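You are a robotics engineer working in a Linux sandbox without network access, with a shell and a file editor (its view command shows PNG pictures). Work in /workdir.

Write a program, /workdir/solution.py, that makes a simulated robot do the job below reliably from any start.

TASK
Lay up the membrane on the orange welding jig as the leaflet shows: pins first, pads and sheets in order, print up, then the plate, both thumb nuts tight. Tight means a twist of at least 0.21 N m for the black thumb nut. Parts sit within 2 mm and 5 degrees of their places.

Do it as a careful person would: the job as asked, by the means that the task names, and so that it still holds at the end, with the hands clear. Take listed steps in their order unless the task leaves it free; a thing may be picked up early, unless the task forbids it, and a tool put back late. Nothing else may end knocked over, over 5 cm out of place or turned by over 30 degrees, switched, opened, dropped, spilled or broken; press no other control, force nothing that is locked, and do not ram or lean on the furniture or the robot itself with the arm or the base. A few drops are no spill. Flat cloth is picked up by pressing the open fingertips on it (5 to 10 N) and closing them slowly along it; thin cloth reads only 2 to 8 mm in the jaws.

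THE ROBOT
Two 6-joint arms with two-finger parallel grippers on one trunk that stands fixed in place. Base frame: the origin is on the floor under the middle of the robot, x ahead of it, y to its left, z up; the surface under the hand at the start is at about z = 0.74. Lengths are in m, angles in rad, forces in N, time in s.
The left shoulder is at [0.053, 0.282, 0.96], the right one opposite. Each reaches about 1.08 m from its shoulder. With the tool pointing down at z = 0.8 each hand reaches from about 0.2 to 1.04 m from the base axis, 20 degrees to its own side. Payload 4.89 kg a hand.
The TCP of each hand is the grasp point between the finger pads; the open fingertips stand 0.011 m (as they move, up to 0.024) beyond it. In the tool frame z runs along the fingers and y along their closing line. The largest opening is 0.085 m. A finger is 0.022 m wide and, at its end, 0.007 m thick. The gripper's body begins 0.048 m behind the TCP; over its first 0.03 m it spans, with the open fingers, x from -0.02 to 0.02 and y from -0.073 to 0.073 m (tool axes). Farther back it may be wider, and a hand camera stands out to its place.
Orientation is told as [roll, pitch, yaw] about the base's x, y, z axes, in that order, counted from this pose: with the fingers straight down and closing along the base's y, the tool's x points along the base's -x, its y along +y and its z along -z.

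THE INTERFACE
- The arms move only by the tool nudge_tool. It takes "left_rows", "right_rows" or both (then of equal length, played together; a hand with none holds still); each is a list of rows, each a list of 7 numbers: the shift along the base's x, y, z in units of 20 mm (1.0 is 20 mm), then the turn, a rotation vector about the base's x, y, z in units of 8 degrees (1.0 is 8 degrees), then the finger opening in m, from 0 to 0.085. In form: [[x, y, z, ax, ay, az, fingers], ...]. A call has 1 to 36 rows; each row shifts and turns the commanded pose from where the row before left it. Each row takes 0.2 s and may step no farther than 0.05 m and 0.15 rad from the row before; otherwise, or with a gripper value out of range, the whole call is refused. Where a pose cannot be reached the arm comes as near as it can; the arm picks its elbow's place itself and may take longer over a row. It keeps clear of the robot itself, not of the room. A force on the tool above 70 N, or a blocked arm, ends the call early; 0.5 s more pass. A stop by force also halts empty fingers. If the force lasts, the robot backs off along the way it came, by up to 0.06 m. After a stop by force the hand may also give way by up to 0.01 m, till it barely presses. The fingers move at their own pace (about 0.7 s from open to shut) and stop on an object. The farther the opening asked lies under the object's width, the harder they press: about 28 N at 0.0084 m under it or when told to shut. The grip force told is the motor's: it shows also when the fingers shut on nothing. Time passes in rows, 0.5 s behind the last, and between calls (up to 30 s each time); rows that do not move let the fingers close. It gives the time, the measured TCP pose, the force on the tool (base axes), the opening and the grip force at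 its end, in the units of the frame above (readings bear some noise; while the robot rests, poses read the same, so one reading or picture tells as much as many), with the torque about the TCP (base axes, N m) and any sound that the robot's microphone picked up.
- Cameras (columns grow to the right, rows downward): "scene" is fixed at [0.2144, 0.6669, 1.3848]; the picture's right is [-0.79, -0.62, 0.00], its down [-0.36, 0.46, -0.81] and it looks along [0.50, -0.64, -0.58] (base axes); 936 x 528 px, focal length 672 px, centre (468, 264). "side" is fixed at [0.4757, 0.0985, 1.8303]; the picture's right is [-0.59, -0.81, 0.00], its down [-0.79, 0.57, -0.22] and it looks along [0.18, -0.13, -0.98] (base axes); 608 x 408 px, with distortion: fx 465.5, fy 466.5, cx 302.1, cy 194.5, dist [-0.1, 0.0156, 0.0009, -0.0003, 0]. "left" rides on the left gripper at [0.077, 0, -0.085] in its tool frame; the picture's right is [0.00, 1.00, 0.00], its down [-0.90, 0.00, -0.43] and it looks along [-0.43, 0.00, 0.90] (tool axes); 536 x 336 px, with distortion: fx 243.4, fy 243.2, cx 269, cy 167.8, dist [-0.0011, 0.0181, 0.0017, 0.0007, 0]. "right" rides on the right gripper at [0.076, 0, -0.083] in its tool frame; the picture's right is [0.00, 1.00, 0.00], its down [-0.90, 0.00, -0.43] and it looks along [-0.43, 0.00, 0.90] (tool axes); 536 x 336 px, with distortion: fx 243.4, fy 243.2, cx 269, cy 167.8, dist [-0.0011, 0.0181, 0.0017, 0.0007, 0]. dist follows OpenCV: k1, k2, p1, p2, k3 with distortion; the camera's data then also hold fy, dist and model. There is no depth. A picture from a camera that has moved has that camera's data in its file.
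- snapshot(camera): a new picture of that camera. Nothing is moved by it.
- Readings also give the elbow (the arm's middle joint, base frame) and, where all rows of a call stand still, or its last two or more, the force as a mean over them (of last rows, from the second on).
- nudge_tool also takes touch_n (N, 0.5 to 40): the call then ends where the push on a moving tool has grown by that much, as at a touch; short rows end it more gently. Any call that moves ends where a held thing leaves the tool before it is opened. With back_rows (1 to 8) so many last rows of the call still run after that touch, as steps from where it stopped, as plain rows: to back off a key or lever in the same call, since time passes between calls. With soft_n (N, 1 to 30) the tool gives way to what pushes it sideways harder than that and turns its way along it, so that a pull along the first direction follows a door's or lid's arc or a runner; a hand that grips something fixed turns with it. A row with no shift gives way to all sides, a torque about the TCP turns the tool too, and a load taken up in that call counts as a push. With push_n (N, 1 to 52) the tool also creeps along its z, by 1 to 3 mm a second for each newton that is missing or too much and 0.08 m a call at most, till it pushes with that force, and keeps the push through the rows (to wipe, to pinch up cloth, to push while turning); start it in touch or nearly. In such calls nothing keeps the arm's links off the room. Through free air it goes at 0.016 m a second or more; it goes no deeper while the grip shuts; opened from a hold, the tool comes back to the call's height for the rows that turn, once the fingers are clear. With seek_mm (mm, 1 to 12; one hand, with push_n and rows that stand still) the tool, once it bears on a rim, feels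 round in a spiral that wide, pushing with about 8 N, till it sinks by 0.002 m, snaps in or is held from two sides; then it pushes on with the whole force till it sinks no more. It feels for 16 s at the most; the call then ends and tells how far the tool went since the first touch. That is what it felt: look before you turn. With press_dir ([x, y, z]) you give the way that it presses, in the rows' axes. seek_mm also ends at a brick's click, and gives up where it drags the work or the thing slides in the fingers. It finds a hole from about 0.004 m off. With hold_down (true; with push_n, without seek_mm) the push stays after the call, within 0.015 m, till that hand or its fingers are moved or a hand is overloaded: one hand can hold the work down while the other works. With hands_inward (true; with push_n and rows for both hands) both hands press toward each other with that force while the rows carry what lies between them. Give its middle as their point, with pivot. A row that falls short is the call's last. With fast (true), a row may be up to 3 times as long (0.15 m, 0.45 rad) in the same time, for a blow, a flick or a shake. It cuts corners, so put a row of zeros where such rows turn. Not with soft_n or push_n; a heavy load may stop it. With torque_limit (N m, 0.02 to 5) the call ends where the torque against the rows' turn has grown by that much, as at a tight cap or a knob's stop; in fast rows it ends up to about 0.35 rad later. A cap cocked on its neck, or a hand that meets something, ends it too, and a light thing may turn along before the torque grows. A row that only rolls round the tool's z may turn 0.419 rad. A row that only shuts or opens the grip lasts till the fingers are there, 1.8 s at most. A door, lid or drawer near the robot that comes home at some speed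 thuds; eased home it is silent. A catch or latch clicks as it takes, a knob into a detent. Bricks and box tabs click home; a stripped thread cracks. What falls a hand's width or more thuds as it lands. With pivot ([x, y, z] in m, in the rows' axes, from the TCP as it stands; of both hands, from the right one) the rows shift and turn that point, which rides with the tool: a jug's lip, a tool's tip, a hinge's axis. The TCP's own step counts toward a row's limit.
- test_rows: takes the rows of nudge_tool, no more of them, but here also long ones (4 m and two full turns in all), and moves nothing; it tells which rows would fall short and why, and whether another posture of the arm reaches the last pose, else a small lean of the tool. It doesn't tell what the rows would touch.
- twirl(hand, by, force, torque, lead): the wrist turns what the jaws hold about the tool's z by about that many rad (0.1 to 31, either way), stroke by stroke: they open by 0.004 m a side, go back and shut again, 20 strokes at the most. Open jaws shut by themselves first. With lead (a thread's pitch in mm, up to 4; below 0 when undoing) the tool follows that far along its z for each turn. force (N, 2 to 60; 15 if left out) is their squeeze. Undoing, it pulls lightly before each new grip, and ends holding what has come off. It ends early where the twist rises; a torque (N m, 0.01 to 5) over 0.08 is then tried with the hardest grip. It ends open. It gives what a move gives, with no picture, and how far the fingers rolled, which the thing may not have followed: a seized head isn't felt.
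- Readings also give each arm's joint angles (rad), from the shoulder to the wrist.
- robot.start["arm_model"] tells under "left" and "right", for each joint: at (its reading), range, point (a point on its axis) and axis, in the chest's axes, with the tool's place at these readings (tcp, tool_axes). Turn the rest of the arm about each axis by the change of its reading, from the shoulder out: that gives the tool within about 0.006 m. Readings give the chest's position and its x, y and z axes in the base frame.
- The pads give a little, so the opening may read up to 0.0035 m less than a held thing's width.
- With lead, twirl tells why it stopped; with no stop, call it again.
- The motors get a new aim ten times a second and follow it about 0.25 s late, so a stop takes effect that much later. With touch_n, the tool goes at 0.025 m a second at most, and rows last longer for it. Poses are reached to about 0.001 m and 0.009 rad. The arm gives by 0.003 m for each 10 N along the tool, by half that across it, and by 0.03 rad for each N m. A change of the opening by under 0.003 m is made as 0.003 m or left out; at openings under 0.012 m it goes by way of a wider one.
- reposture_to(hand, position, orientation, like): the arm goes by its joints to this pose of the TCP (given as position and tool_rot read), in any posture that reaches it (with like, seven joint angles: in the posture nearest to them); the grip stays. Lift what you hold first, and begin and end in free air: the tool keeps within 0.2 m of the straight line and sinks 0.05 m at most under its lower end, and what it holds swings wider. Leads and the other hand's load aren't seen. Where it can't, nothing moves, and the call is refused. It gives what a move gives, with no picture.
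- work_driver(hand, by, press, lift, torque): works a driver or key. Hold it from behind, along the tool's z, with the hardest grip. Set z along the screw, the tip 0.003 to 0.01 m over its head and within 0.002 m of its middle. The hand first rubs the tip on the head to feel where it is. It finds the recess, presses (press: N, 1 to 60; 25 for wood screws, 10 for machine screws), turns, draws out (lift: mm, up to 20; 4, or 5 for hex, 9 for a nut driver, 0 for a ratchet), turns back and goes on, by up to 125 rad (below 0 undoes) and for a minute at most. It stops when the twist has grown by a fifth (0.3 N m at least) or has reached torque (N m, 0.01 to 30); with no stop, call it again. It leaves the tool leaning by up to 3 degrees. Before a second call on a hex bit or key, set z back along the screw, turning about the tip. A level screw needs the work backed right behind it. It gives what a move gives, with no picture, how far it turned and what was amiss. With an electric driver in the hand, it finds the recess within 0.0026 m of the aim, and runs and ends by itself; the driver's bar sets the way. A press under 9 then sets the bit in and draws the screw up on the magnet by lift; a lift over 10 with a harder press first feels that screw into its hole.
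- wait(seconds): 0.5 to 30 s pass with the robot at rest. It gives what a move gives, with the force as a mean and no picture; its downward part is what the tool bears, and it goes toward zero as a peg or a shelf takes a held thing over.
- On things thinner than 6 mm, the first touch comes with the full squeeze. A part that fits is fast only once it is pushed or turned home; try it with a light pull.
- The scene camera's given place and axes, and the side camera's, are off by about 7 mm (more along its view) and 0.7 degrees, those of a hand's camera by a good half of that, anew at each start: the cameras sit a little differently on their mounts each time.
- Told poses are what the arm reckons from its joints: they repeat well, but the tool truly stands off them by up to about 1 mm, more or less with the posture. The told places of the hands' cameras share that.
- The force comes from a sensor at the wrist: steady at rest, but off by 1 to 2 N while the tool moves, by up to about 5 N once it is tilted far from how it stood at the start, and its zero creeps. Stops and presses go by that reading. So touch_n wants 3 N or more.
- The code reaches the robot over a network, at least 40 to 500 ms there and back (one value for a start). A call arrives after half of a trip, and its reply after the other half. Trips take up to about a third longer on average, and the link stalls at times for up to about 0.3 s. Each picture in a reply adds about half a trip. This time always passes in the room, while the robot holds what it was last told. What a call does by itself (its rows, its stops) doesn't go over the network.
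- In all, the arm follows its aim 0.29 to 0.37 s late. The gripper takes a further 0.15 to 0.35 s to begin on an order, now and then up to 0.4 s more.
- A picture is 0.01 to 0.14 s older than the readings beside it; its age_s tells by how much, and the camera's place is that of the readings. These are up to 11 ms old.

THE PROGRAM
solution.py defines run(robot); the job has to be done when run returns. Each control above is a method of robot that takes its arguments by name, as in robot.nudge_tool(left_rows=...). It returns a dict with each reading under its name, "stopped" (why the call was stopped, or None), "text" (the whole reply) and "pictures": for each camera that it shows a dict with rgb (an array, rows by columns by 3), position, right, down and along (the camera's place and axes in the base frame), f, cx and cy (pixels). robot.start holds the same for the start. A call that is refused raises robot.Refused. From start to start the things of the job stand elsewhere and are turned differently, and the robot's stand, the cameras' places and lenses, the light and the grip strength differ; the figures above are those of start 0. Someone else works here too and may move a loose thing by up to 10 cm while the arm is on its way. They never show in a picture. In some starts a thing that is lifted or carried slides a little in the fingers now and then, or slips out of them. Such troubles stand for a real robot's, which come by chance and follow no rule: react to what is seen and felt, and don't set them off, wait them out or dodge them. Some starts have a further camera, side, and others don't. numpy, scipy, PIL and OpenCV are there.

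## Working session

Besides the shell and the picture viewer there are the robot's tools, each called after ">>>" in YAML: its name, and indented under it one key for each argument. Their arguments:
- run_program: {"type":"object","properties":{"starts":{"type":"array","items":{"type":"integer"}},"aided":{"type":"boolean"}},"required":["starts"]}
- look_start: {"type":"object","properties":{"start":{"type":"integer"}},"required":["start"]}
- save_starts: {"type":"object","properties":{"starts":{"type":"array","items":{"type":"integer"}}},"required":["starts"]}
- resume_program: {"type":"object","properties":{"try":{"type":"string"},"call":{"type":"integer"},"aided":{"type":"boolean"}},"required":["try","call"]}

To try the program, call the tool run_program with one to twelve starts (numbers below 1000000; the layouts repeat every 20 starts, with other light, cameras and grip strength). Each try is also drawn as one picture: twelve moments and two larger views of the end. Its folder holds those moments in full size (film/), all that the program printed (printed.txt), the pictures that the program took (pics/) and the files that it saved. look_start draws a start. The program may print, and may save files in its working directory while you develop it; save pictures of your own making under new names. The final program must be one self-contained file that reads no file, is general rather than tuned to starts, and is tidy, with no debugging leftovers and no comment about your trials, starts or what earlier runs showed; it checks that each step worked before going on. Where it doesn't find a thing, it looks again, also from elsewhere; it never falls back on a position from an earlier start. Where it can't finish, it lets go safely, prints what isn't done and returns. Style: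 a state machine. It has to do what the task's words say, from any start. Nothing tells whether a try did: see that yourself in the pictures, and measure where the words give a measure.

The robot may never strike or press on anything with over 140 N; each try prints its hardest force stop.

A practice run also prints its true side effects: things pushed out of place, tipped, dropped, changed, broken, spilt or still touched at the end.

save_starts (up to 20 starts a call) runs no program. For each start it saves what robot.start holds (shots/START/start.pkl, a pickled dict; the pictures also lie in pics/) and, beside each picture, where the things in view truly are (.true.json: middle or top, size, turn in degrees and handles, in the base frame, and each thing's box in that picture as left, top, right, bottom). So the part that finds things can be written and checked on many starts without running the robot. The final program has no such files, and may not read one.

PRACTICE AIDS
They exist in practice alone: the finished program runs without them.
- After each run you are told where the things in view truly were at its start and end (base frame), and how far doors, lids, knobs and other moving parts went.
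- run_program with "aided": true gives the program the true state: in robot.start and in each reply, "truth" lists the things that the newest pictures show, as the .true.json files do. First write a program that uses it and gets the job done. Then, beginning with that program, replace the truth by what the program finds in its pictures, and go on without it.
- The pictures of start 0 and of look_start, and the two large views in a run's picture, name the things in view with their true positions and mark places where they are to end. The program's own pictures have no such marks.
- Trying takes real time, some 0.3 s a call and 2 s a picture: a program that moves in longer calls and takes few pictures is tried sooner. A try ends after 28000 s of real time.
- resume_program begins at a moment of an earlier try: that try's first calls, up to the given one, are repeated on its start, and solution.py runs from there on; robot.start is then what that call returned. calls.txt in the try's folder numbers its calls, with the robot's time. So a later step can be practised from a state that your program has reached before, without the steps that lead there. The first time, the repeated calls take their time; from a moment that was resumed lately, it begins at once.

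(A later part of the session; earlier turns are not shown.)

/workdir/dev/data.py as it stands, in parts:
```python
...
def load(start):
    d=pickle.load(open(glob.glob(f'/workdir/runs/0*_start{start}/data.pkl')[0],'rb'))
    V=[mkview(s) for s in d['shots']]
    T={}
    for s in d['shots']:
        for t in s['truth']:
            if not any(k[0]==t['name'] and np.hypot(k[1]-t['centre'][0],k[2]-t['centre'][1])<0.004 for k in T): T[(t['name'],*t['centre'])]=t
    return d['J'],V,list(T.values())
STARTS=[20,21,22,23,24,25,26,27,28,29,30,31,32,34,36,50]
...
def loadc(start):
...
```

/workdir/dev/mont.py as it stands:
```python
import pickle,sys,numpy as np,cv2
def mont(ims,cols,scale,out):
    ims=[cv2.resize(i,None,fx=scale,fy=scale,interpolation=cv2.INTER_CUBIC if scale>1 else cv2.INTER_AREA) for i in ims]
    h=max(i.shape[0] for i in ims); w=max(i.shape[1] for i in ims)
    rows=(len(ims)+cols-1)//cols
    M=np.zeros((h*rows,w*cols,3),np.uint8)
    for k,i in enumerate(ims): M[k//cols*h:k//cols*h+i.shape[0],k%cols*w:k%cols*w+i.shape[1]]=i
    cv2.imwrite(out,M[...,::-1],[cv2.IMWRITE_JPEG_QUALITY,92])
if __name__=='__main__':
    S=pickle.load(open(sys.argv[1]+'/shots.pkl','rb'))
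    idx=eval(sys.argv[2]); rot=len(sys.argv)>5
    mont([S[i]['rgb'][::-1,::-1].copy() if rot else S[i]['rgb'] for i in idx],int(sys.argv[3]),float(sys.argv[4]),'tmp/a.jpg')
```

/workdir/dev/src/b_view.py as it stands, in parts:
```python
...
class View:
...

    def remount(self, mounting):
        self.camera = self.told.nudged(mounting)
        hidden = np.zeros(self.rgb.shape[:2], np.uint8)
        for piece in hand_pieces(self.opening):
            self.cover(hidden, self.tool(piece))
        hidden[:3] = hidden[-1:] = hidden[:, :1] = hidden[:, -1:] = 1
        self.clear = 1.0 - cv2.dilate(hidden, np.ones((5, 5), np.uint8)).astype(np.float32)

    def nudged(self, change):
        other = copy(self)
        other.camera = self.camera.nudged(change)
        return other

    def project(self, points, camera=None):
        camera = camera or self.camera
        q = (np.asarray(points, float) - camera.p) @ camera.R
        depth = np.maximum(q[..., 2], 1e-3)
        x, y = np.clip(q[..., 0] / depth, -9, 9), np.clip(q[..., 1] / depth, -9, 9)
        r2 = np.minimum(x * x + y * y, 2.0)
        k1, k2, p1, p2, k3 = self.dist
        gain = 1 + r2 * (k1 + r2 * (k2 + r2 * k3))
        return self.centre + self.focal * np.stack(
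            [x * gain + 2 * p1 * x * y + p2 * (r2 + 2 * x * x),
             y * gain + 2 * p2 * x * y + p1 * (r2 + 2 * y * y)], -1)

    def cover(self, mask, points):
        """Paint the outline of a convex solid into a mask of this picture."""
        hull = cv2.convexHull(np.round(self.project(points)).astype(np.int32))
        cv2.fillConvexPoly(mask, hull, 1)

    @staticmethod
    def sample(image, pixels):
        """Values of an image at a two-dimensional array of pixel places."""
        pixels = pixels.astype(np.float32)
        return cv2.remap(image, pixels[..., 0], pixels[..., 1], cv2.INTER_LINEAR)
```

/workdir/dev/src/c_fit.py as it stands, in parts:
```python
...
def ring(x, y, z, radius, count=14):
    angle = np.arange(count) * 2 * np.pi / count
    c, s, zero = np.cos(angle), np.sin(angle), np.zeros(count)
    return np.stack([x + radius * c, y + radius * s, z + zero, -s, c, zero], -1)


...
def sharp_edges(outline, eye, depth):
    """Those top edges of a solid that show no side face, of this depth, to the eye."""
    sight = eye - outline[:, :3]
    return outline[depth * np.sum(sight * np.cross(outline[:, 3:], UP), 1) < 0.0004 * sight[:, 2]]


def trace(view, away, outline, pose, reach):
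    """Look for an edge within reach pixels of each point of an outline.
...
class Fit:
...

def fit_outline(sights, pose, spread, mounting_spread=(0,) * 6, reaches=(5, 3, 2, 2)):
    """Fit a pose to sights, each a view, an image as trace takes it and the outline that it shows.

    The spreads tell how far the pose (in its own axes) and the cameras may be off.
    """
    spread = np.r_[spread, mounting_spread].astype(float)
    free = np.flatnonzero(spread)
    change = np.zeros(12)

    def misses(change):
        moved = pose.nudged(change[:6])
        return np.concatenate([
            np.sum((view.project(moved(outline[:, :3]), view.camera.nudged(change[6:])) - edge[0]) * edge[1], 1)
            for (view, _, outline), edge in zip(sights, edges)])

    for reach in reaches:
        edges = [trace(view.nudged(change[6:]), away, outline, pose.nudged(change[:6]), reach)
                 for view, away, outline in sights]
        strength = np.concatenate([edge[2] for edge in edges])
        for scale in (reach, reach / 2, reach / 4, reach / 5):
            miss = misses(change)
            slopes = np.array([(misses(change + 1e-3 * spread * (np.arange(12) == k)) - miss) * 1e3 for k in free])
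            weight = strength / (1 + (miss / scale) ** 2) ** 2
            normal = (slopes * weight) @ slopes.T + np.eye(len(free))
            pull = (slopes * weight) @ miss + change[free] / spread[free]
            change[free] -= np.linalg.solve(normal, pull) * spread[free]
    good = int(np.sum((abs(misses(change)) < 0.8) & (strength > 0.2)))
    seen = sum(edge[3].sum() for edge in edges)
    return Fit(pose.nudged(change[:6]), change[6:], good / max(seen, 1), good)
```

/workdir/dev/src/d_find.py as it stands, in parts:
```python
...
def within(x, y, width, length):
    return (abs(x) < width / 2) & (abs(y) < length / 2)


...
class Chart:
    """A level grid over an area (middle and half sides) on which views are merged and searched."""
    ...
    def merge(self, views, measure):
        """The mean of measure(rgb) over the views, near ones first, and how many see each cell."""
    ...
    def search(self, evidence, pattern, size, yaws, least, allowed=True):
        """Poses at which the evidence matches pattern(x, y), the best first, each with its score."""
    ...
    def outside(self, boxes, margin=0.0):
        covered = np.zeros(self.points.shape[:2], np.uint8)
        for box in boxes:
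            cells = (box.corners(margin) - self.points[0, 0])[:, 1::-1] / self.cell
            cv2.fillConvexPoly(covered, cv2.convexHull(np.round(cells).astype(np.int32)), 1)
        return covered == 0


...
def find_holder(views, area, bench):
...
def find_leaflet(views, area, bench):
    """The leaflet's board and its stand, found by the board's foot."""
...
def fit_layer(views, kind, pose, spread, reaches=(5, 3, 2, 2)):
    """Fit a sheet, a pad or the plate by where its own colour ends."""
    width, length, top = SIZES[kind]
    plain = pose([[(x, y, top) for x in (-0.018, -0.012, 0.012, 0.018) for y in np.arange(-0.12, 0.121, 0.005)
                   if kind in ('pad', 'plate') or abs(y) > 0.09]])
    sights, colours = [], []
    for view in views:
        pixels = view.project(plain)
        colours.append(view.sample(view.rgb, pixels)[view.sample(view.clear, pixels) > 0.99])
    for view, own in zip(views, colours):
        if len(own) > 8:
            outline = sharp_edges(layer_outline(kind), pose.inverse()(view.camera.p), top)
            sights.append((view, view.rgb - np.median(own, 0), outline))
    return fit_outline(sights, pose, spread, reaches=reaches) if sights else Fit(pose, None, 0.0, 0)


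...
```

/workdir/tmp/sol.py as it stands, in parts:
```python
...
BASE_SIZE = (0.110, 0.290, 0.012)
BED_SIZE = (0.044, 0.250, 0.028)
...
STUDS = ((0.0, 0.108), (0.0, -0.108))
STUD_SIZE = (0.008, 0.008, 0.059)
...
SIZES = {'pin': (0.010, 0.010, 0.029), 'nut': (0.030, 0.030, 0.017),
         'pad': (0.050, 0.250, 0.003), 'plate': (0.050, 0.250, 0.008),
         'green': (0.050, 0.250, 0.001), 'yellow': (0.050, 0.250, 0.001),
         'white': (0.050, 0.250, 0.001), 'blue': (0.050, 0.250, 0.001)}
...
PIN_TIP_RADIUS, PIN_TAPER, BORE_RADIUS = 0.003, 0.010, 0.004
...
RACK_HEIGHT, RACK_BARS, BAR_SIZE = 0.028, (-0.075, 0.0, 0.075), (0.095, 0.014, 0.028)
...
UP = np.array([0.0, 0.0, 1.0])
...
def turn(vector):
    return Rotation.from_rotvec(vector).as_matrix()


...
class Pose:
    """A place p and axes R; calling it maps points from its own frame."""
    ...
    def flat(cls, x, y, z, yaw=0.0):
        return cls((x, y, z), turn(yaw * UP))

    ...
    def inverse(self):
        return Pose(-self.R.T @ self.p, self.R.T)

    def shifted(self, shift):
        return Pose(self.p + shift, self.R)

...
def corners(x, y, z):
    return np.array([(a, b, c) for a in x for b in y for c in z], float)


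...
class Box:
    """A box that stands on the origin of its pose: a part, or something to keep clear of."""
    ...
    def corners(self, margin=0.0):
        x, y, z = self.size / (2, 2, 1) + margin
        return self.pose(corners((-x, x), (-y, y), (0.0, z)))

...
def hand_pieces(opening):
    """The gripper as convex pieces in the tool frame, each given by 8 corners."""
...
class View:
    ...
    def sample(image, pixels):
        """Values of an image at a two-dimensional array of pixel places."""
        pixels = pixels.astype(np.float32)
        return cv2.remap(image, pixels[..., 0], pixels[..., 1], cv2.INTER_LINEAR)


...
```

```bash
cd /workdir; python3 - <<'E'
p='/workdir/dev/src/c_fit.py'
s=open(p).read()
a=s.index("def fit_outline")
s=s[:a]+'''def fit_outline(sights, pose, spread, mounting_spread=(0,) * 6, reaches=(5, 3, 2, 2), bleed=0.05):
    """Fit a pose to sights: each is a view, an image as trace takes it, and an outline.

    The spreads tell how far the pose (in its own axes) and the cameras may be off, and bleed by
    how many pixels all edges may seem grown or shrunk.
    """
    spread = np.r_[spread, mounting_spread, bleed]
    free = np.flatnonzero(spread)
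    change = np.zeros(13)

    def misses(change):
        moved = pose.nudged(change[:6])
        return change[12] + np.concatenate([
            np.sum((view.nudged(change[6:12]).project(moved(outline[:, :3])) - place) * out, 1)
            for (view, _, outline), (place, out, _, _) in zip(sights, edges)])

    for reach in reaches:
        edges = [trace(view.nudged(change[6:12]), away, outline, pose.nudged(change[:6]), reach)
                 for view, away, outline in sights]
        strength = np.concatenate([edge[2] for edge in edges])
        start, miss = change.copy(), misses(change)
        slopes = np.array([(misses(change + 1e-3 * spread * np.eye(13)[k]) - miss) * 1e3 for k in free])
        for scale in reach * np.array([1, 0.7, 0.5, 0.35, 0.3, 0.3]):
            left = miss + (change - start)[free] / spread[free] @ slopes
            weighted = slopes * strength / (1 + (left / scale) ** 2) ** 2
            pull = weighted @ left + change[free] / spread[free]
            change[free] -= np.linalg.solve(weighted @ slopes.T + np.eye(len(free)), pull) * spread[free]
    good = int(np.sum((abs(misses(change)) < 0.8) & (strength > 0.2)))
    seen = sum(edge[3].sum() for edge in edges)
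    return Fit(pose.nudged(change[:6]), change[6:12], good / max(seen, 1), good)
'''
open(p,'w').write(s)
p='/workdir/dev/src/b_view.py'
s=open(p).read()
s=s.replace('''    def project(self, points, camera=None):
        camera = camera or self.camera
        q = (np.asarray(points, float) - camera.p) @ camera.R''','''    def without(self, boxes):
        """The same view, blind wherever one of the boxes shows."""
        other = copy(self)
        other.clear = self.clear.copy()
        for box in boxes:
            self.cover(other.clear, box.corners(0.001))
        return other

    def project(self, points):
        q = (np.asarray(points, float) - self.camera.p) @ self.camera.R''')
a=s.index("    def remount"); b=s.index("    def nudged")
s=s[:a]+'''    def remount(self, mounting):
        self.camera = self.told.nudged(mounting)
        self.clear = np.zeros(self.rgb.shape[:2], np.float32)
        self.clear[3:-1, 1:-1] = 1
        for piece in hand_pieces(self.opening):
            self.cover(self.clear, self.tool(piece))
        self.clear = cv2.erode(self.clear, np.ones((5, 5), np.uint8))

'''+s[b:]
a=s.index("    def cover"); b=s.index("    @staticmethod")
s=s[:a]+'''    def cover(self, mask, points):
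        """Strike a convex solid, as far as it is in front of the camera, out of a mask."""
        between = (points + np.linspace(0, 1, 12)[:, None, None, None] * (points[:, None] - points)).reshape(-1, 3)
        q = (between - self.camera.p) @ self.camera.R
        between = between[np.hypot(q[:, 0], q[:, 1]) < 4 * q[:, 2]]
        if len(between):
            cv2.fillConvexPoly(mask, cv2.convexHull(np.round(self.project(between)).astype(np.int32)), 0)

'''+s[b:]
open(p,'w').write(s)
p='/workdir/dev/src/d_find.py'
s=open(p).read()
s=s.replace("return fit_outline(sights, pose, spread, reaches=reaches) if","return fit_outline(sights, pose, spread, reaches=reaches, bleed=0.3) if")
s+='''

def find_nuts(views, area, bench, known):
    """Nuts: grey discs on the mat with a dark bore."""
    radius, height = SIZES['nut'][0] / 2, SIZES['nut'][2]

    def pattern(x, y):
        r = np.hypot(x, y)
        return 1.0 * (r < radius - 0.002) - (abs(r - radius - 0.007) < 0.004)

    chart = Chart(area, bench + height, 0.0015)
    views = [view.without(known) for view in views]
    evidence, _ = chart.merge(views, lambda rgb: np.clip(1 - 12 * greenness(rgb), -1, 1))
    found = []
    for pose, score in chart.search(evidence, pattern, 0.03, [0.0], 0.4):
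        fit = fit_nut(views, pose.shifted(-height * UP), (0.003, 0.003, 0.001, 0, 0, 0))
        found.append(Box('nut', fit.pose)); found[-1].dbg=(score,fit.share,fit.count)
    return found


def greenness(rgb):
    return (rgb[..., 1] - rgb[..., 0]) / (rgb[..., 1] + rgb[..., 0] + 6)


def fit_nut(views, pose, spread):
    radius, height = SIZES['nut'][0] / 2, SIZES['nut'][2]
    sights = []
    for view in views:
        rim = sharp_edges(ring(0, 0, height, radius - 0.0005, 36), pose.inverse()(view.camera.p), 0.004)
        sights += [(view, 300 * greenness(view.rgb), rim),
                   (view, 60 * np.log(view.rgb.mean(-1) + 6), ring(0, 0, height, BORE_RADIUS))]
    return fit_outline(sights, pose, spread, bleed=0.2)


def slender(rgb, cell):
    """How much redder than its surroundings a thing is that is no wider than a pin."""
    red = cv2.GaussianBlur(np.log(rgb[..., 0] + 8), None, 0.001 / cell)
    disc = cv2.getStructuringElement(cv2.MORPH_ELLIPSE, (int(0.012 / cell) | 1,) * 2)
    return np.minimum(cv2.morphologyEx(red, cv2.MORPH_TOPHAT, disc), 0.4) / 0.4


def find_pins(views, area, bench, known):
    width, _, length = SIZES['pin']
    found = []
    chart = Chart(area, bench + length + 0.001, 0.001)
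    evidence, count = chart.merge(views, lambda rgb: slender(rgb, chart.cell))

    def tip(x, y):
        r = np.hypot(x, y)
        return 1.0 * (r < PIN_TIP_RADIUS) - (abs(r - 0.008) < 0.002)

    for pose, score in chart.search(2 * evidence, tip, 0.012, [0.0], 0.15, chart.outside(known) & (count > 1)):
        found.append(Box('pin', pose.shifted(-length * UP))); found[-1].dbg=(score,)
    return found
'''
open(p,'w').write(s)
E
cat > tmp/v10.py <<'E'
from data import *
import time
def fixed(J,T):
    K=[Box('jig',Pose(J),BASE_SIZE),Box('bed',Pose(J),BED_SIZE)]+[Box('stud',Pose(J+(x,y,0)),STUD_SIZE) for x,y in STUDS]
    for t in T:
        k=[k for k in SIZES if k in t['name'] and k not in('pin','nut')]
        if not k or 'pin' in t['name']: continue
        P=Pose.flat(*t['centre'][:2],0.74 if k[0]=='plate' else 0.768,np.radians(t['yaw']+90))
        K.append(Box(k[0],P))
        if k[0]!='plate': K+=[Box('bar',P*Pose((0,y,-.028)),BAR_SIZE) for y in RACK_BARS]
    return K
if __name__=='__main__':
  for s in STARTS if len(sys.argv)<2 else eval(sys.argv[1]):
    J,V,T=loadc(s); V=V[2:]; t0=time.time()
    area=(J[:2]+(0.08,0),(0.34,0.42))
    h=find_holder(V,(J[:2],(0.25,0.25)),0.74); l=find_leaflet(V,(J[:2]+(0.25,0),(0.2,0.5)),0.74)
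    K=fixed(J,T)+l
    N=find_nuts(V,area,0.74,K+h); P=find_pins(V,area,0.74,K)
    for nm,F in (('nut',N),('pin',P)):
        TT=[t for t in T if nm in t['name']]; out=[]
        for b in F[:6]:
            e=min((b.middle-t['centre'] for t in TT),key=np.linalg.norm)
            out.append((f'ok{(e*1000).round(1)}' if np.linalg.norm(e)<0.008 else f'FALSE{((b.middle-J)*1000).round()}')+str(np.round(b.dbg,2)))
        print(s,nm,len(TT),' '.join(out).replace('  ',' '))
    print('t',round(time.time()-t0,1))
E
tmp/py tmp/v10.py
```

```text
20 nut 2 ok[-0.7 -0.1 -0.5][ 0.82  0.8 197. ] ok[-0.8 -0.1 -0.1][ 0.81  0.73 373. ] FALSE[ 305. -190.  8.][0.48 0.08 2. ]
20 pin 3 ok[-2.  0.  1.5][0.8] ok[-2.  0.  1.5][0.79] ok[-2.  0.  1.5][0.78] FALSE[120. 169. 15.][0.58] FALSE[118. 308. 15.][0.57] FALSE[119. 261. 15.][0.54]
t 5.7
21 nut 2 ok[ 0.4 -0.1 -0.2][ 0.96  0.72 122. ] ok[ 0.1 0.4 -0.3][ 0.85 0.97 71. ] FALSE[309. 166.  9.][0.56 0.06 1. ]
21 pin 3 ok[ 1. -1.  1.5][0.89] ok[ 0.  0. -2.5][0.82] ok[0. 0. 1.5][0.8] FALSE[ 87. 382. 15.][0.63] FALSE[ 90. 174. 15.][0.6] FALSE[-180. -325.  15.][0.57]
t 5.3
22 nut 2 ok[ 0.2 1.7 -1.1][ 0.93  0.77 105. ] ok[-0.6 0.  0.8][ 0.78  0.66 343. ] FALSE[300. 179.  9.][0.44 0.11 2. ]
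22 pin 3 ok[-1.  0.  1.5][0.79] ok[ 1.  0. -2.5][0.76] ok[ 0.  1. -2.5][0.74] FALSE[ 40. -171.  15.][0.66] FALSE[ 90. 174. 15.][0.59] FALSE[ 93. -365.  15.][0.58]
t 5.7
23 nut 2 ok[-0.5 -1. -0.2][ 0.82  0.7 203. ] ok[-0.7 -0.8 -0.9][ 0.79  0.71 266. ] FALSE[ 302. -194.  9.][0.52 0.12 3. ]
23 pin 3 ok[ 0. -1. -2.5][0.82] ok[-2. -1.  1.5][0.68] ok[-1. -1.  1.5][0.61] FALSE[119. 241. 15.][0.59] FALSE[120. 169. 15.][0.58] FALSE[118. 309. 15.][0.56]
t 5.4
24 nut 2 ok[-1.2 0.3 -1.1][ 0.99 0.84 63. ] ok[-0.5 0.8 -0.1][ 0.96  0.6 240. ] FALSE[ 307. -142.  9.][0.53 0.04 1. ]
24 pin 3 ok[-1.  0.  1.5][0.81] ok[-2.  0.  1.5][0.81] ok[-1.  0. -2.5][0.79] FALSE[119. 241. 15.][0.61] FALSE[118. 309. 15.][0.61] FALSE[120. 170. 15.][0.6]
t 4.9
25 nut 2 ok[-0.7 -0. -1. ][ 0.89 0.48 62. ] ok[-1.3 0.4 -0. ][ 0.75 0.9 79. ]
25 pin 3 ok[-2.  1.  1.5][0.68] ok[-2.  0.  1.5][0.64] FALSE[120. 171. 15.][0.63] ok[-2.  0.  1.5][0.62] FALSE[ -42. -167.  15.][0.57] FALSE[ 40. -171.  15.][0.57]
t 5.1
26 nut 2 ok[-0.1 -0.5 -0.7][ 0.87  0.81 148. ] ok[ 0.4 -0.3 0.5][ 0.79  0.82 228. ] FALSE[317. 203.  9.][0.46 0.13 3. ] FALSE[ 317. -204.  8.][0.42 0.13 2. ]
26 pin 3 ok[0. 0. 1.5][0.78] ok[ 0.  0. -2.5][0.78] ok[-2. -1.  1.5][0.72] FALSE[ 113. -192.  15.][0.53] FALSE[ -42. -167.  15.][0.53] FALSE[120. 170. 15.][0.52]
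t 5.7
27 nut 2 ok[ 0.6 -0.1 0.5][ 0.91  0.77 227. ] ok[-0.2 -1.8 -0.7][ 0.82 0.59 44. ] FALSE[304. 143.  8.][0.49 0.  0. ]
27 pin 3 ok[-1. -1.  1.5][0.83] ok[-1. -1.  1.5][0.81] ok[ 0.  0. -2.5][0.77] FALSE[ 87. 382. 15.][0.58] FALSE[122. 167. 15.][0.54] FALSE[ -42. -167.  15.][0.53]
t 5.1
28 nut 2 ok[ 1.1 0.1 -0.7][ 0.83 0.72 76. ] ok[ 0.7 -0.6 0.2][ 0.83  0.79 337. ] FALSE[ 302. -213.  9.][0.45 0.11 2. ]
28 pin 3 ok[ 1. -1. -2.5][0.81] ok[ 1.  0. -2.5][0.79] FALSE[ -41. -167.  15.][0.54] FALSE[  8. -169.  15.][0.5] FALSE[120. 169. 15.][0.5] FALSE[ -54. -309.  15.][0.49]
t 5.3
29 nut 2 ok[-0.4 0.3 -0.2][ 0.92 0.52 57. ] ok[0.1 0.4 0.4][ 0.73  0.78 284. ] FALSE[320. 195.  9.][0.45 0.19 3. ]
29 pin 3 ok[ 0.  0. -2.5][0.78] ok[0. 0. 1.5][0.75] ok[-1.  0.  1.5][0.72] FALSE[ 87. 382. 15.][0.63] FALSE[ 90. 175. 15.][0.58] FALSE[ 93. -365.  15.][0.54]
t 5.3
30 nut 2 ok[ 0.8 0.5 -0.3][ 0.91  0.74 340. ] ok[-0.6 -0.1 0.2][ 0.73  0.73 341. ] FALSE[ 312. -197.  9.][0.49 0.03 1. ] FALSE[305. 213.  9.][0.45 0.19 4. ]
30 pin 3 ok[-1.  0.  1.5][0.75] ok[-1.  0.  1.5][0.72] FALSE[120. 170. 15.][0.54] FALSE[ -42. -167.  15.][0.53] FALSE[ 87. 382. 15.][0.53] FALSE[ 90. 175. 15.][0.51]
t 5.3
31 nut 2 ok[ 0.1 1.5 -0.6][ 0.9  0.76 325. ] ok[-0.9 0.9 -0.3][ 0.86 0.63 96. ] FALSE[ 313. -180.  9.][0.55 0.07 2. ]
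31 pin 3 ok[-1.  1.  1.5][0.78] ok[ 0.  1. -2.5][0.77] ok[0. 1. 1.5][0.76] FALSE[ 38. -173.  15.][0.6] FALSE[120. 171. 15.][0.55] FALSE[ -44. -169.  15.][0.53]
t 5.3
32 nut 2 ok[-0.5 -0.2 -0.9][ 0.9  0.67 164. ] ok[-0.6 0.6 -1.4][ 0.82 0.6 95. ] FALSE[ 314. -204.  9.][0.46 0.14 3. ] FALSE[314. 204.  8.][0.44 0.1 2. ]
32 pin 3 ok[ 0. -1.  1.5][0.89] ok[ 0.  0. -2.5][0.82] ok[0. 0. 1.5][0.67] FALSE[120. 169. 15.][0.63] FALSE[ 38. -174.  15.][0.6] FALSE[ -44. -170.  15.][0.56]
t 5.3
34 nut 2 ok[-2.7 -0.5 -1.2][ 0.84 0.61 91. ] ok[-1.  0. -0.9][ 0.79  0.85 111. ] FALSE[320. 204.  9.][0.46 0.08 2. ] FALSE[ 320. -204.  9.][0.42 0.25 3. ]
34 pin 3 ok[-1.  0. -2.5][0.84] ok[-3.  0.  1.5][0.8] ok[-3. -1.  1.5][0.73] FALSE[ 38. -173.  15.][0.64] FALSE[120. 170. 15.][0.62] FALSE[118. 309. 15.][0.61]
t 5.2
36 nut 2 ok[-1.2 0.2 -0. ][ 0.73  0.8 350. ] FALSE[322. 171.  9.][0.46 0.13 2. ]
36 pin 3 ok[-1.  0. -2.5][0.8] ok[-1.  0. -2.5][0.78] ok[-1.  0.  1.5][0.75] FALSE[ 87. 382. 15.][0.61] FALSE[ 38. -174.  15.][0.53] FALSE[ -44. -169.  15.][0.51]
t 4.7
50 nut 2 ok[ 0.  1.7 -1.1][ 0.79  0.67 289. ] ok[-1.9 0. -0.8][ 0.76  0.56 242. ] FALSE[ 312. -193.  9.][0.48 0.12 3. ]
50 pin 3 ok[-2.  0.  1.5][0.71] FALSE[120. 171. 15.][0.67] ok[-2.  1.  1.5][0.66] FALSE[ -44. -169.  15.][0.62] FALSE[ 38. -173.  15.][0.54] FALSE[118. 310. 15.][0.53]
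t 5.2
```

```bash
cd /workdir; python3 - <<'E'
p='/workdir/dev/src/d_find.py'
s=open(p).read()
a=s.index("def find_pins")
s=s[:a]+'''def fit_pin_tip(views, pose, spread):
    """Fit a standing pin by the flat of its tip."""
    tip = ring(0, 0, SIZES['pin'][2], PIN_TIP_RADIUS)
    for reach in (4, 2):
        middle = pose(tip[None, :, :3] * (0.3, 0.3, 1))
        sights = [(view, view.rgb - view.sample(view.rgb, view.project(middle)).mean(1), tip) for view in views]
        fit = fit_outline(sights, pose, spread, reaches=(reach, 2), bleed=0.2)
        pose = fit.pose
    return fit


def find_standing_pins(views, area, bench, known):
    length = SIZES['pin'][2]

    def pattern(x, y):
        r = np.hypot(x, y)
        return 1.0 * (r < PIN_TIP_RADIUS) - (abs(r - 0.008) < 0.002)

    chart = Chart(area, bench + length + 0.001, 0.001)
    evidence, count = chart.merge(views, lambda rgb: 2 * slender(rgb, chart.cell))
    found = []
    for pose, score in chart.search(evidence, pattern, 0.012, [0.0], 0.3, chart.outside(known, 0.004) & (count > 1)):
        fit = fit_pin_tip(views, pose.shifted(-length * UP), (0.002, 0.002, 0.002, 0, 0, 0))
        found.append(Box('pin', fit.pose)); found[-1].dbg=(score,fit.share,fit.count)
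    return found


def find_lying_pins(views, area, bench, known):
    width, _, length = SIZES['pin']
    views = [view.without(known) for view in views]
    chart = Chart(area, bench + 0.7 * width, 0.001)
    evidence, count = chart.merge(views, lambda rgb: 2 * slender(rgb, chart.cell))

    def pattern(x, y):
        return 1.0 * within(x, y, length - 0.003, 0.005) + within(x, y, length + 0.003, 0.012) - within(x, y, length + 0.011, 0.02)

    found = []
    for pose, score in chart.search(evidence, pattern, 0.024, np.radians(np.arange(0, 180, 7.5)), 0.3):
        found.append(Box('pin', pose*Pose((-length/2,0,-0.2*width),turn((0,np.pi/2,0))))); found[-1].dbg=(score,np.degrees(pose.yaw))
    return found
'''
open(p,'w').write(s)
p='/workdir/tmp/v10.py'
s=open(p).read()
s=s.replace("N=find_nuts(V,area,0.74,K+h); P=find_pins(V,area,0.74,K)","P=find_standing_pins(V,area,0.74,K); N=find_lying_pins(V,area,0.74,K+[p for p in P if p.dbg[0]>.55])").replace("('nut',N)","('pin',N)")
open(p,'w').write(s)
E
tmp/py tmp/v10.py
```

```text
20 pin 3 FALSE[ -54. -320.  5.][ 0.75 82.5 ] FALSE[ -54. -246.  5.][ 0.67 82.5 ] FALSE[-55. 339.  5.][ 0.58 82.5 ] FALSE[-55. 263.  5.][ 0.58 82.5 ] FALSE[ -54. -344.  5.][ 0.43 97.5 ] FALSE[-123.  17.  5.][ 0.41 82.5 ]
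20 pin 3 ok[-0.6 0.2 1.6][ 0.8  0.82 160. ] ok[-1. -0.8 0.3][ 0.79 0.57 95. ] ok[-1. -0.7 1. ][ 0.78  0.66 120. ] FALSE[ -56. -309.  16.][ 0.48 0.36 20. ] FALSE[ 117. -190.  15.][ 0.45 0.32 43. ] FALSE[ 74. 139. 15.][ 0.41 0.19 38. ]
t 7.8
21 pin 3 FALSE[ -54. -320.  5.][ 0.66 82.5 ] FALSE[ -54. -247.  5.][ 0.64 82.5 ] FALSE[-54. 259.  5.][ 0.56 90. ] FALSE[-54. 333.  5.][ 0.55 90. ] FALSE[-169. -343.  5.][ 0.47 172.5 ] FALSE[ -54. -344.  5.][ 0.43 97.5 ]
21 pin 3 ok[ 0.5 -0.5 1.7][ 0.89  0.92 170. ] ok[ 0.6 -0.3 0.9][ 0.82  0.7 118. ] ok[-0. -0.4 1.7][ 0.8  0.69 119. ] FALSE[-180. -325.  16.][ 0.57 0.36 10. ] FALSE[220. 228. 13.][ 0.5  0.26 15. ] FALSE[ -56. -307.  15.][ 0.46 0.34 19. ]
t 7.5
22 pin 3 FALSE[ -54. -245.  5.][ 0.67 82.5 ] FALSE[ -54. -320.  5.][ 0.67 82.5 ] FALSE[-55. 334.  5.][ 0.58 90. ] FALSE[-54. 259.  5.][ 0.57 90. ] FALSE[ 74. 137.  5.][ 0.44 45. ] FALSE[ -54. -344.  5.][ 0.4 97.5]
22 pin 3 ok[-0.5 -0.7 1.6][ 0.79  0.64 130. ] ok[-0.9 0.2 1.7][ 0.76 0.59 99. ] ok[0. 0.2 0.4][ 0.74 0.55 92. ] FALSE[ 228. -313.  18.][ 0.48 0.46 26. ] FALSE[ -55. -308.  14.][ 0.48 0.43 24. ] FALSE[ 62. 138. 16.][ 0.47 0.17 33. ]
t 7.5
23 pin 3 FALSE[ -54. -318.  5.][ 0.82 90. ] FALSE[ -54. -246.  5.][ 0.75 82.5 ] FALSE[ -54. -342.  5.][ 0.74 97.5 ] FALSE[-55. 339.  5.][ 0.71 82.5 ] FALSE[-55. 259.  5.][ 0.66 90. ] FALSE[ -54. -270.  5.][ 0.56 90. ]
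23 pin 3 ok[ 0. -1.  0.1][ 0.82  0.76 128. ] ok[-0.5 -1.  0.7][ 0.68  0.8 201. ] ok[-0.9 -1.  0.6][ 0.61 0.88 37. ] FALSE[ -56. -310.  16.][ 0.46 0.3 17. ] FALSE[-56. 348. 15.][ 0.45 0.45 19. ] FALSE[-72. 164. 13.][ 0.45 0.18 27. ]
t 8.3
24 pin 3 FALSE[-56. 338.  5.][ 0.56 82.5 ] FALSE[-55. 264.  5.][ 0.56 82.5 ] FALSE[ -54. -322.  5.][ 0.52 82.5 ] FALSE[ -54. -248.  5.][ 0.5 82.5] FALSE[ 140. -159.  5.][ 0.44 172.5 ]
24 pin 3 ok[-1.3 0.  1.3][ 0.81 0.77 43. ] ok[-1.  0.3 0.8][ 0.81  0.55 107. ] ok[-1.2 0.3 -0.4][ 0.79  0.6 100. ] FALSE[232. 274. 16.][ 0.42 0.24 16. ] FALSE[-57. 348. 14.][ 0.41 0.38 16. ] FALSE[ 127. -161.  17.][ 0.4  0.19 32. ]
t 7.6
25 pin 3 FALSE[ -55. -319.  5.][ 0.81 90. ] FALSE[-55. 339.  5.][ 0.77 82.5 ] FALSE[ -54. -247.  5.][ 0.73 82.5 ] FALSE[-54. 263.  5.][ 0.73 82.5 ] FALSE[ -55. -343.  5.][ 0.7 90. ] FALSE[ -55. -271.  5.][ 0.52 82.5 ]
25 pin 3 ok[-0.3 0.7 0.8][ 0.68  0.77 148. ] ok[-0.1 0.6 0.5][ 0.64  0.75 168. ] ok[-0.2 0.8 0.7][ 0.62  0.73 183. ] FALSE[-127. -196.  16.][ 0.55 0.2 14. ] FALSE[ -56. -308.  14.][ 0.46 0.29 16. ] FALSE[135. 113. 17.][ 0.46 0.18 30. ]
t 8.3
26 pin 3 FALSE[ -54. -319.  5.][ 0.71 90. ] FALSE[-55. 336.  5.][ 0.64 90. ] FALSE[ -54. -261.  5.][ 0.61 97.5 ] FALSE[-54. 260.  5.][ 0.6 90. ] FALSE[ -54. -343.  5.][ 0.55 90. ] FALSE[ 48. -160.  5.][ 0.53 172.5 ]
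26 pin 3 ok[ 0.1 -0.2 1. ][ 0.78 0.82 74. ] ok[0.1 0.1 0.8][ 0.78  0.75 113. ] ok[ 0.1 -0.3 1.2][ 0.72  0.92 169. ] FALSE[ 117. -193.  16.][ 0.53 0.36 30. ] FALSE[ -55. -308.  16.][ 0.47 0.3 17. ] FALSE[-52. 350. 16.][ 0.44 0.29 12. ]
t 7.8
27 pin 3 FALSE[-55. 332.  5.][ 0.62 90. ] FALSE[ -53. -321.  5.][ 0.6 82.5] FALSE[-54. 258.  5.][ 0.59 90. ] FALSE[ -53. -261.  5.][ 0.57 97.5 ] FALSE[ -53. -345.  5.][ 0.34 97.5 ] FALSE[133. -82.  5.][ 0.32 82.5 ]
27 pin 3 ok[-0.1 -1.1 0.8][ 0.83  0.67 103. ] ok[ 0.5 -1.2 -0.1][ 0.81  0.64 116. ] ok[ 0.1 -0.4 0.4][ 0.77 0.61 92. ] FALSE[ 114. -190.  14.][ 0.5  0.31 34. ] FALSE[ -55. -310.  16.][ 0.48 0.36 20. ] FALSE[ -55. -344.  16.][ 0.44 0.36 15. ]
t 7.0
28 pin 3 ok[ 2. -1. 0.][0.87 7.5 ] FALSE[-55. 336.  5.][ 0.68 90. ] FALSE[-54. 260.  5.][ 0.63 90. ] FALSE[ -53. -336.  5.][ 0.6 97.5] FALSE[ -53. -261.  5.][ 0.58 97.5 ] FALSE[103. 133.  5.][ 0.47 45. ]
28 pin 3 ok[ 0.6 -0.1 0.2][ 0.81 0.59 99. ] ok[ 1.2 0.1 -0.1][ 0.79 0.54 95. ] FALSE[ -55. -310.  16.][ 0.49 0.41 23. ] FALSE[ 92. 140. 21.][ 0.49 0.33 55. ] FALSE[ -55. -324.  15.][ 0.47 0.39 22. ] FALSE[ 115. -189.  16.][ 0.47 0.25 31. ]
t 7.2
29 pin 3 FALSE[ -54. -320.  5.][ 0.75 82.5 ] FALSE[ -54. -260.  5.][ 0.64 97.5 ] FALSE[-54. 258.  5.][ 0.54 90. ] FALSE[-54. 333.  5.][ 0.53 90. ] FALSE[ -54. -344.  5.][ 0.5 97.5] FALSE[-134. 214.  5.][ 0.4 30. ]
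29 pin 3 ok[0. 0.6 1.4][ 0.78  0.68 105. ] ok[ 0.5 -0.2 1.7][ 0.75  0.73 129. ] ok[ 0.5 -0.  1.6][ 0.72  0.78 188. ] FALSE[238. 209. 16.][ 0.49 0.21 14. ] FALSE[ -55. -308.  14.][ 0.47 0.34 19. ] FALSE[ 399. -225.  16.][ 0.47 0.38 14. ]
t 7.6
30 pin 3 ok[2. 0. 0.][ 0.87 -0. ] FALSE[ -55. -322.  5.][ 0.72 82.5 ] FALSE[ -54. -249.  5.][ 0.63 90. ] FALSE[-54. 259.  5.][ 0.58 90. ] FALSE[-55. 333.  5.][ 0.57 90. ] FALSE[ -54. -346.  5.][ 0.45 97.5 ]
30 pin 3 ok[-0. -0.  1.1][ 0.75  0.78 183. ] ok[ 0.5 -0.2 1.3][ 0.72  0.73 159. ] FALSE[-52. 351. 14.][ 0.45 0.29 12. ] FALSE[224. 222. 14.][ 0.4 0.2 13. ] FALSE[ -57. -310.  16.][ 0.39 0.45 19. ] FALSE[-56. 263. 16.][ 0.38 0.36 25. ]
t 6.5
31 pin 3 FALSE[ -55. -246.  5.][ 0.66 82.5 ] FALSE[ -55. -321.  5.][ 0.65 82.5 ] FALSE[-55. 337.  5.][ 0.6 90. ] FALSE[-55. 260.  5.][ 0.59 90. ] FALSE[ -55. -345.  5.][ 0.36 97.5 ] FALSE[125. 100.  5.][ 0.35 60. ]
31 pin 3 ok[-0.3 0.2 0.3][ 0.78  0.61 101. ] ok[ 0.9 0.7 -0.9][ 0.77 0.66 98. ] ok[0.4 0.8 0.9][ 0.76  0.81 121. ] FALSE[ 117. -190.  15.][ 0.49 0.32 31. ] FALSE[ 223. -237.  14.][ 0.46 0.27 15. ] FALSE[235. 239. 15.][ 0.45 0.29 17. ]
t 7.2
32 pin 3 FALSE[ -55. -337.  5.][ 0.64 90. ] FALSE[-55. 339.  5.][ 0.59 82.5 ] FALSE[-132. 129.  5.][ 0.58 97.5 ] FALSE[ -54. -247.  5.][ 0.58 82.5 ] FALSE[-55. 260.  5.][ 0.57 90. ] FALSE[ -54. -313.  5.][ 0.49 90. ]
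32 pin 3 ok[-0. -0.9 0.7][ 0.89 0.86 24. ] ok[ 0. -0.2 0. ][ 0.82  0.79 125. ] ok[ 0.8 -0.3 -0.2][ 0.67 0.61 43. ] FALSE[-120. 139.  14.][ 0.48 0.17 18. ] FALSE[ -56. -308.  15.][ 0.45 0.38 21. ] FALSE[233. 215. 14.][ 0.44 0.3 21. ]
t 7.8
34 pin 3 FALSE[ -55. -319.  5.][ 0.78 90. ] FALSE[ -55. -246.  5.][ 0.69 82.5 ] FALSE[-55. 263.  5.][ 0.67 82.5 ] FALSE[-55. 339.  5.][ 0.65 82.5 ] FALSE[ -55. -343.  5.][ 0.64 90. ] FALSE[ -55. -270.  5.][ 0.46 90. ]
34 pin 3 ok[-1.1 0.5 -0.3][ 0.84  0.69 114. ] ok[-0.9 -0.3 0.4][ 0.8  0.68 117. ] ok[-1.2 -0.6 0.7][ 0.73  0.77 138. ] FALSE[ -57. -308.  15.][ 0.48 0.39 22. ] FALSE[246. 261. 16.][ 0.45 0.32 18. ] FALSE[243. 215. 15.][ 0.45 0.28 19. ]
t 7.7
36 pin 3 FALSE[ -54. -319.  5.][ 0.7 82.5] FALSE[ -54. -260.  5.][ 0.66 97.5 ] FALSE[-54. 259.  5.][ 0.63 90. ] FALSE[-54. 335.  5.][ 0.61 90. ] FALSE[ -54. -343.  5.][ 0.54 97.5 ] FALSE[ -54. -236.  5.][ 0.42 97.5 ]
36 pin 3 ok[-0.5 -0.3 0.2][ 0.8  0.52 88. ] ok[-0.4 0.  0.5][ 0.78  0.61 103. ] ok[-0.3 -0.5 1.6][ 0.75  0.78 151. ] FALSE[ -56. -310.  16.][ 0.48 0.32 18. ] FALSE[ 117. -187.  16.][ 0.46 0.45 52. ] FALSE[-55. 352. 16.][ 0.44 0.31 13. ]
t 7.8
50 pin 3 ok[1. 0. 0.][ 0.82 -0. ] FALSE[ -55. -319.  5.][ 0.81 82.5 ] FALSE[ -55. -246.  5.][ 0.72 82.5 ] FALSE[ -55. -343.  5.][ 0.7 90. ] FALSE[-55. 339.  5.][ 0.69 82.5 ] FALSE[-55. 264.  5.][ 0.65 82.5 ]
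50 pin 3 ok[-0.  0.6 0.6][ 0.71  0.63 124. ] ok[-0.1 0.9 0.9][ 0.64  0.7 144. ] FALSE[ -57. -309.  15.][ 0.47 0.39 22. ] FALSE[-55. 353. 14.][ 0.45 0.31 13. ] FALSE[ 85. 122. 14.][ 0.44 0.21 36. ] FALSE[ -57. -325.  15.][ 0.42 0.36 20. ]
t 7.8
```

```bash
cd /workdir; cat > tmp/v11.py <<'E'
from data import *
s=pickle.load(open('shots/1/start.pkl','rb'))
for h in ('left','right'):
    m=s['arm_model'][h]
    for k in m: print(h,k,np.array(m[k]).round(3).tolist())
print([k for k in s])
S=pickle.load(open('runs/008_start1/shots.pkl','rb')); S7=pickle.load(open('runs/007_start1/shots.pkl','rb'))
mont([S[i]['rgb'] for i in (2,3,4)]+[S7[i]['rgb'] for i in (0,1,6,9,10,13)],3,0.9,'tmp/a.jpg')
E
tmp/py tmp/v11.py; cat runs/008_start1/printed.txt | cut -c1-260 | head -40
```

```text
left at [0.013, 0.202, 0.0, 1.64, 1.843, 1.571, 0.012]
left range [[-2.967, 2.967], [-1.658, 1.955], [0.0, 0.0], [0.035, 2.862], [-1.152, 4.765], [-2.967, 2.967], [-3.054, 3.054]]
left point [[0.06, 0.42, 0.0], [0.058, 0.282, 0.0], [0.058, 0.282, 0.0], [0.145, 0.412, 0.416], [0.523, 0.407, 0.311], [0.521, 0.28, 0.311], [0.621, 0.279, 0.211]]
left axis [[0.0, 0.0, -1.0], [0.013, 1.0, 0.0], [0.0, 0.0, 0.0], [0.013, 1.0, 0.0], [-0.013, -1.0, 0.0], [1.0, -0.013, 0.0], [-0.0, -0.0, 1.0]]
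grip 366.1 [0.8047, 0.2351, 0.7685] [-0.004, -0.005, -1.578] F [0.4, -1.3, 0.1] T [0.21, 0.06, 0.02] w 0.0295 22.9
[([0.57, 0.126, 0.812], 114.0, 0, [0.803, 0.82]), ([0.399, -0.318, 0.749], -126.0, 0, [0.74, 0.757])]
on 381.0 [0.5699, 0.1256, 0.8218] [0.0, -0.007, -1.569] F [0.8, -0.8, 0.7] T [0.09, 0.13, 0.01] w 0.0295 23.9 stopped in row 8 (left hand): the force on the tool changed by as much as was asked; the commanded pose now lies on the row's line, as far along as th
[([0.57, 0.125, 0.802], 113.0, 0, [0.793, 0.81]), ([0.399, -0.318, 0.749], -126.0, 0, [0.74, 0.757])]
twirl 447.5 [0.5701, 0.1255, 0.8184] [0.005, 0.003, -2.958] F [0.4, -1.0, 0.1] T [0.13, 0.07, 0.01] w 0.0444 0.0 fingers rolled: 17.104 strokes: 6
   >> ['fingers rolled: 17.104', 'strokes: 6'] {'fingers rolled': 17.104, 'strokes': 6}
[([0.57, 0.125, 0.798], -148.0, 0, [0.79, 0.807]), ([0.399, -0.318, 0.749], -126.0, 0, [0.74, 0.757])]
twirl 514.0 [0.5702, 0.1254, 0.8159] [-0.002, 0.002, -2.953] F [0.0, -1.6, 0.3] T [0.23, 0.0, 0.02] w 0.044 0.0 fingers rolled: 15.708 strokes: 6
   >> ['fingers rolled: 15.708', 'strokes: 6'] {'fingers rolled': 15.708, 'strokes': 6}
[([0.57, 0.125, 0.795], 29.0, 0, [0.787, 0.804]), ([0.399, -0.318, 0.749], -126.0, 0, [0.74, 0.757])]
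twirl 551.7 [0.57, 0.1255, 0.8151] [-0.009, -0.007, -0.859] F [0.5, -0.6, 0.3] T [0.06, 0.08, 0.02] w 0.044 0.0 fingers rolled: 4.869 strokes: 4 stopped: the twist at the wrist rose to the torque asked for
   >> ['fingers rolled: 4.869', 'strokes: 4', 'stopped: the twist at the wrist rose to the torque asked for'] {'fingers rolled': 4.869, 'strokes': 4}
[([0.57, 0.125, 0.794], 85.0, 0, [0.786, 0.803]), ([0.399, -0.318, 0.749], -126.0, 0, [0.74, 0.757])]
grip 574.8 [0.3984, -0.3179, 0.7682] [0.004, 0.005, 1.576] F [0.2, 0.2, 0.6] T [0.03, -0.01, -0.03] w 0.0295 23.8
[([0.57, 0.125, 0.794], 85.0, 0, [0.786, 0.803]), ([0.57, -0.09, 0.813], -126.0, 0, [0.804, 0.821])]
on 584.8 [0.5698, -0.0911, 0.8215] [0.0, 0.002, 1.569] F [0.9, 0.2, 0.9] T [-0.01, 0.04, -0.04] w 0.0295 23.2 stopped in row 8 (right hand): the force on the tool changed by as much as was asked; the commanded pose now lies on the row's line, as far along as t
[([0.57, 0.125, 0.794], 85.0, 0, [0.786, 0.803]), ([0.57, -0.091, 0.802], -127.0, 0, [0.793, 0.81])]
twirl 652.2 [0.5696, -0.091, 0.8188] [-0.007, -0.007, -2.264] F [0.0, 0.3, 0.3] T [-0.01, -0.03, -0.02] w 0.0444 0.0 fingers rolled: 19.548 strokes: 7
   >> ['fingers rolled: 19.548', 'strokes: 7'] {'fingers rolled': 19.548, 'strokes': 7}
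[([0.57, 0.125, 0.794], 85.0, 0, [0.786, 0.803]), ([0.57, -0.091, 0.798], -167.0, 0, [0.789, 0.807])]
twirl 717.8 [0.5699, -0.0906, 0.8171] [0.0, -0.006, -2.264] F [0.1, 0.1, 0.2] T [0.02, -0.04, -0.02] w 0.0444 0.1 fingers rolled: 15.708 strokes: 6
   >> ['fingers rolled: 15.708', 'strokes: 6'] {'fingers rolled': 15.708, 'strokes': 6}
[([0.57, 0.125, 0.794], 85.0, 0, [0.786, 0.803]), ([0.57, -0.091, 0.795], 12.0, 0, [0.786, 0.803])]
twirl 744.1 [0.5699, -0.0909, 0.8168] [-0.002, -0.004, -1.004] F [0.0, 0.1, 0.0] T [0.03, -0.03, -0.01] w 0.044 0.0 fingers rolled: 2.234 strokes: 3 stopped: the twist at the wrist rose to the torque asked for
   >> ['fingers rolled: 2.234', 'strokes: 3', 'stopped: the twist at the wrist rose to the torque asked for'] {'fingers rolled': 2.234, 'strokes': 3}
[([0.57, 0.125, 0.794], 85.0, 0, [0.786, 0.803]), ([0.57, -0.091, 0.794], -163.0, 0, [0.786, 0.803])]Traceback (most recent call last):
  File "/workdir/tmp/v11.py", line 5, in <module>
    for k in m: print(h,k,np.array(m[k]).round(3).tolist())
                          ~~~~~~~~~~~~~~~~~~~~^^^
numpy._core._exceptions._UFuncOutputCastingError: Cannot cast ufunc 'multiply' output from dtype('float64') to dtype('bool') with casting rule 'same_kind'
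```

View /workdir/tmp/a.jpg

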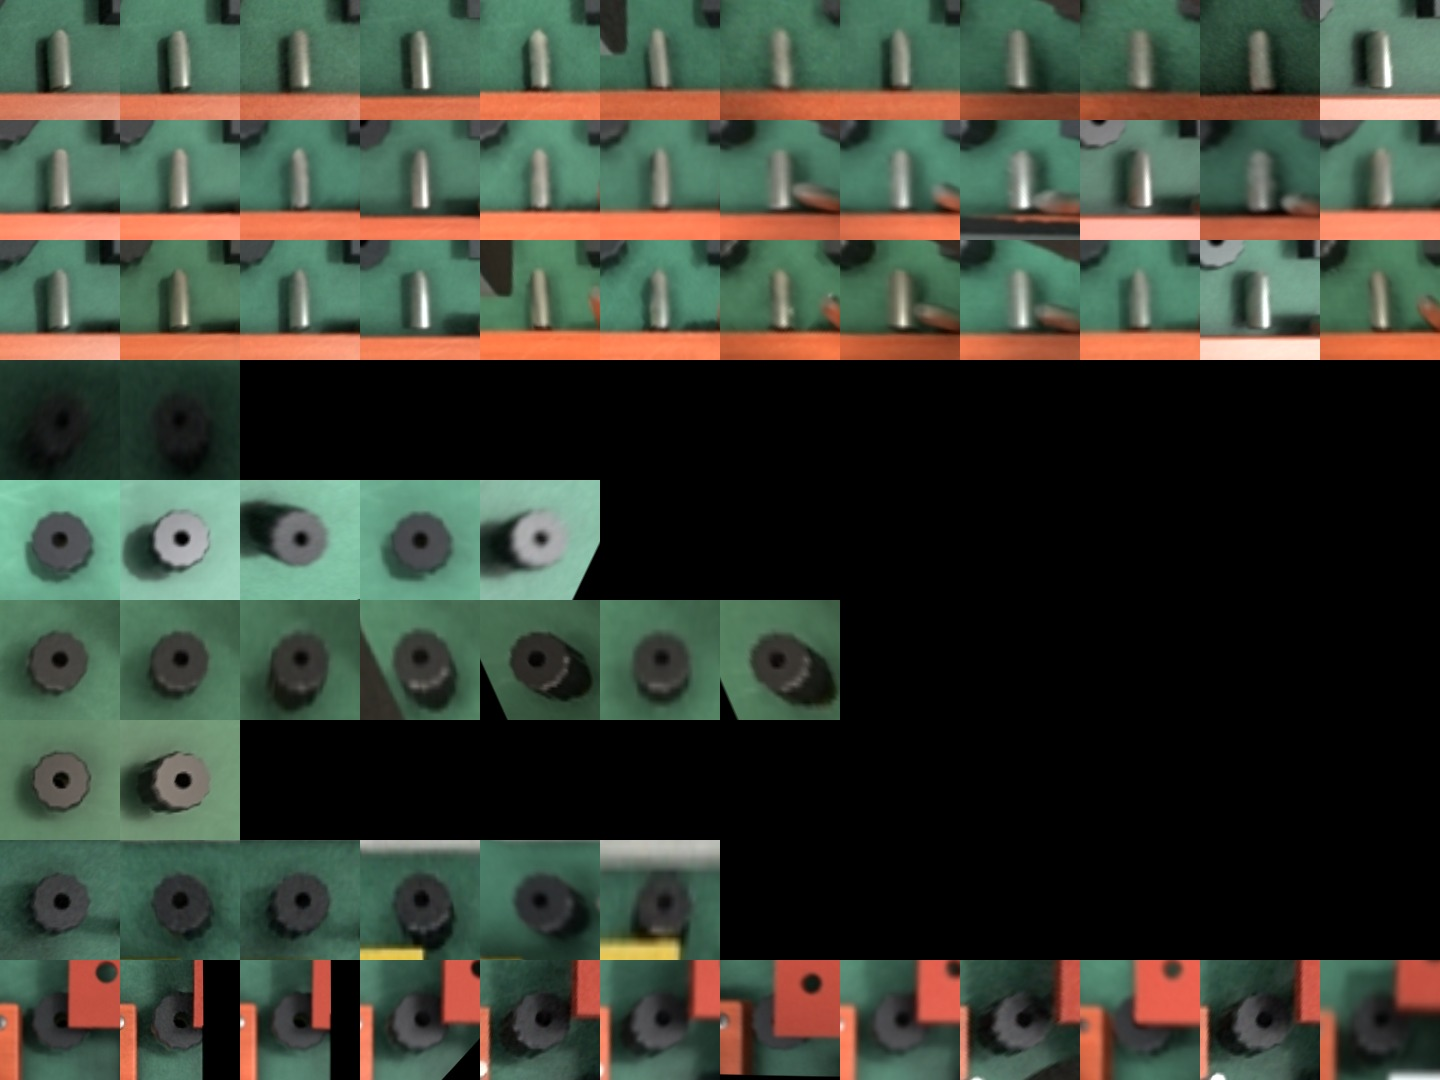

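```bash
cd /workdir; sed -i 's/np.array(m\[k\]).round(3)/np.array(m[k],float).round(3)/' tmp/v11.py; tmp/py tmp/v11.py | tail -14 | cut -c1-250
```

```text
left range [[-2.967, 2.967], [-1.658, 1.955], [0.0, 0.0], [0.035, 2.862], [-1.152, 4.765], [-2.967, 2.967], [-3.054, 3.054]]
left point [[0.06, 0.42, 0.0], [0.058, 0.282, 0.0], [0.058, 0.282, 0.0], [0.145, 0.412, 0.416], [0.523, 0.407, 0.311], [0.521, 0.28, 0.311], [0.621, 0.279, 0.211]]
left axis [[0.0, 0.0, -1.0], [0.013, 1.0, 0.0], [0.0, 0.0, 0.0], [0.013, 1.0, 0.0], [-0.013, -1.0, 0.0], [1.0, -0.013, 0.0], [-0.0, -0.0, 1.0]]
left slides [0.0, 0.0, 0.0, 0.0, 0.0, 0.0, 0.0]
left tcp [0.621, 0.279, 0.069]
left tool_axes [[-1.0, 0.001, -0.0], [0.001, 1.0, 0.0], [0.0, 0.0, -1.0]]
right at [0.006, 0.164, 0.0, 1.547, 1.71, 1.571, 0.009]
right range [[-2.967, 2.967], [-1.658, 1.955], [0.0, 0.0], [0.035, 2.862], [-1.152, 4.765], [-2.967, 2.967], [-3.054, 3.054]]
right point [[0.06, -0.42, 0.0], [0.059, -0.282, 0.0], [0.059, -0.282, 0.0], [0.129, -0.413, 0.419], [0.517, -0.41, 0.365], [0.517, -0.284, 0.365], [0.617, -0.283, 0.265]]
right axis [[0.0, 0.0, 1.0], [-0.006, 1.0, 0.0], [0.0, 0.0, 0.0], [-0.006, 1.0, 0.0], [0.006, -1.0, 0.0], [-1.0, -0.006, 0.0], [-0.0, -0.0, -1.0]]
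right slides [0.0, 0.0, 0.0, 0.0, 0.0, 0.0, 0.0]
right tcp [0.617, -0.283, 0.123]
right tool_axes [[-1.0, 0.004, 0.0], [0.004, 1.0, -0.0], [-0.0, -0.0, -1.0]]
['stopped', 'text', 'time_s', 'left_position', 'left_tool_rot', 'left_wrist_force', 'left_wrist_torque', 'left_gripper_width', 'left_gripper_force', 'left_joint angles', 'left_elbow', 'right_position', 'right_tool_rot', 'right_wrist_force', 'right_wr
```

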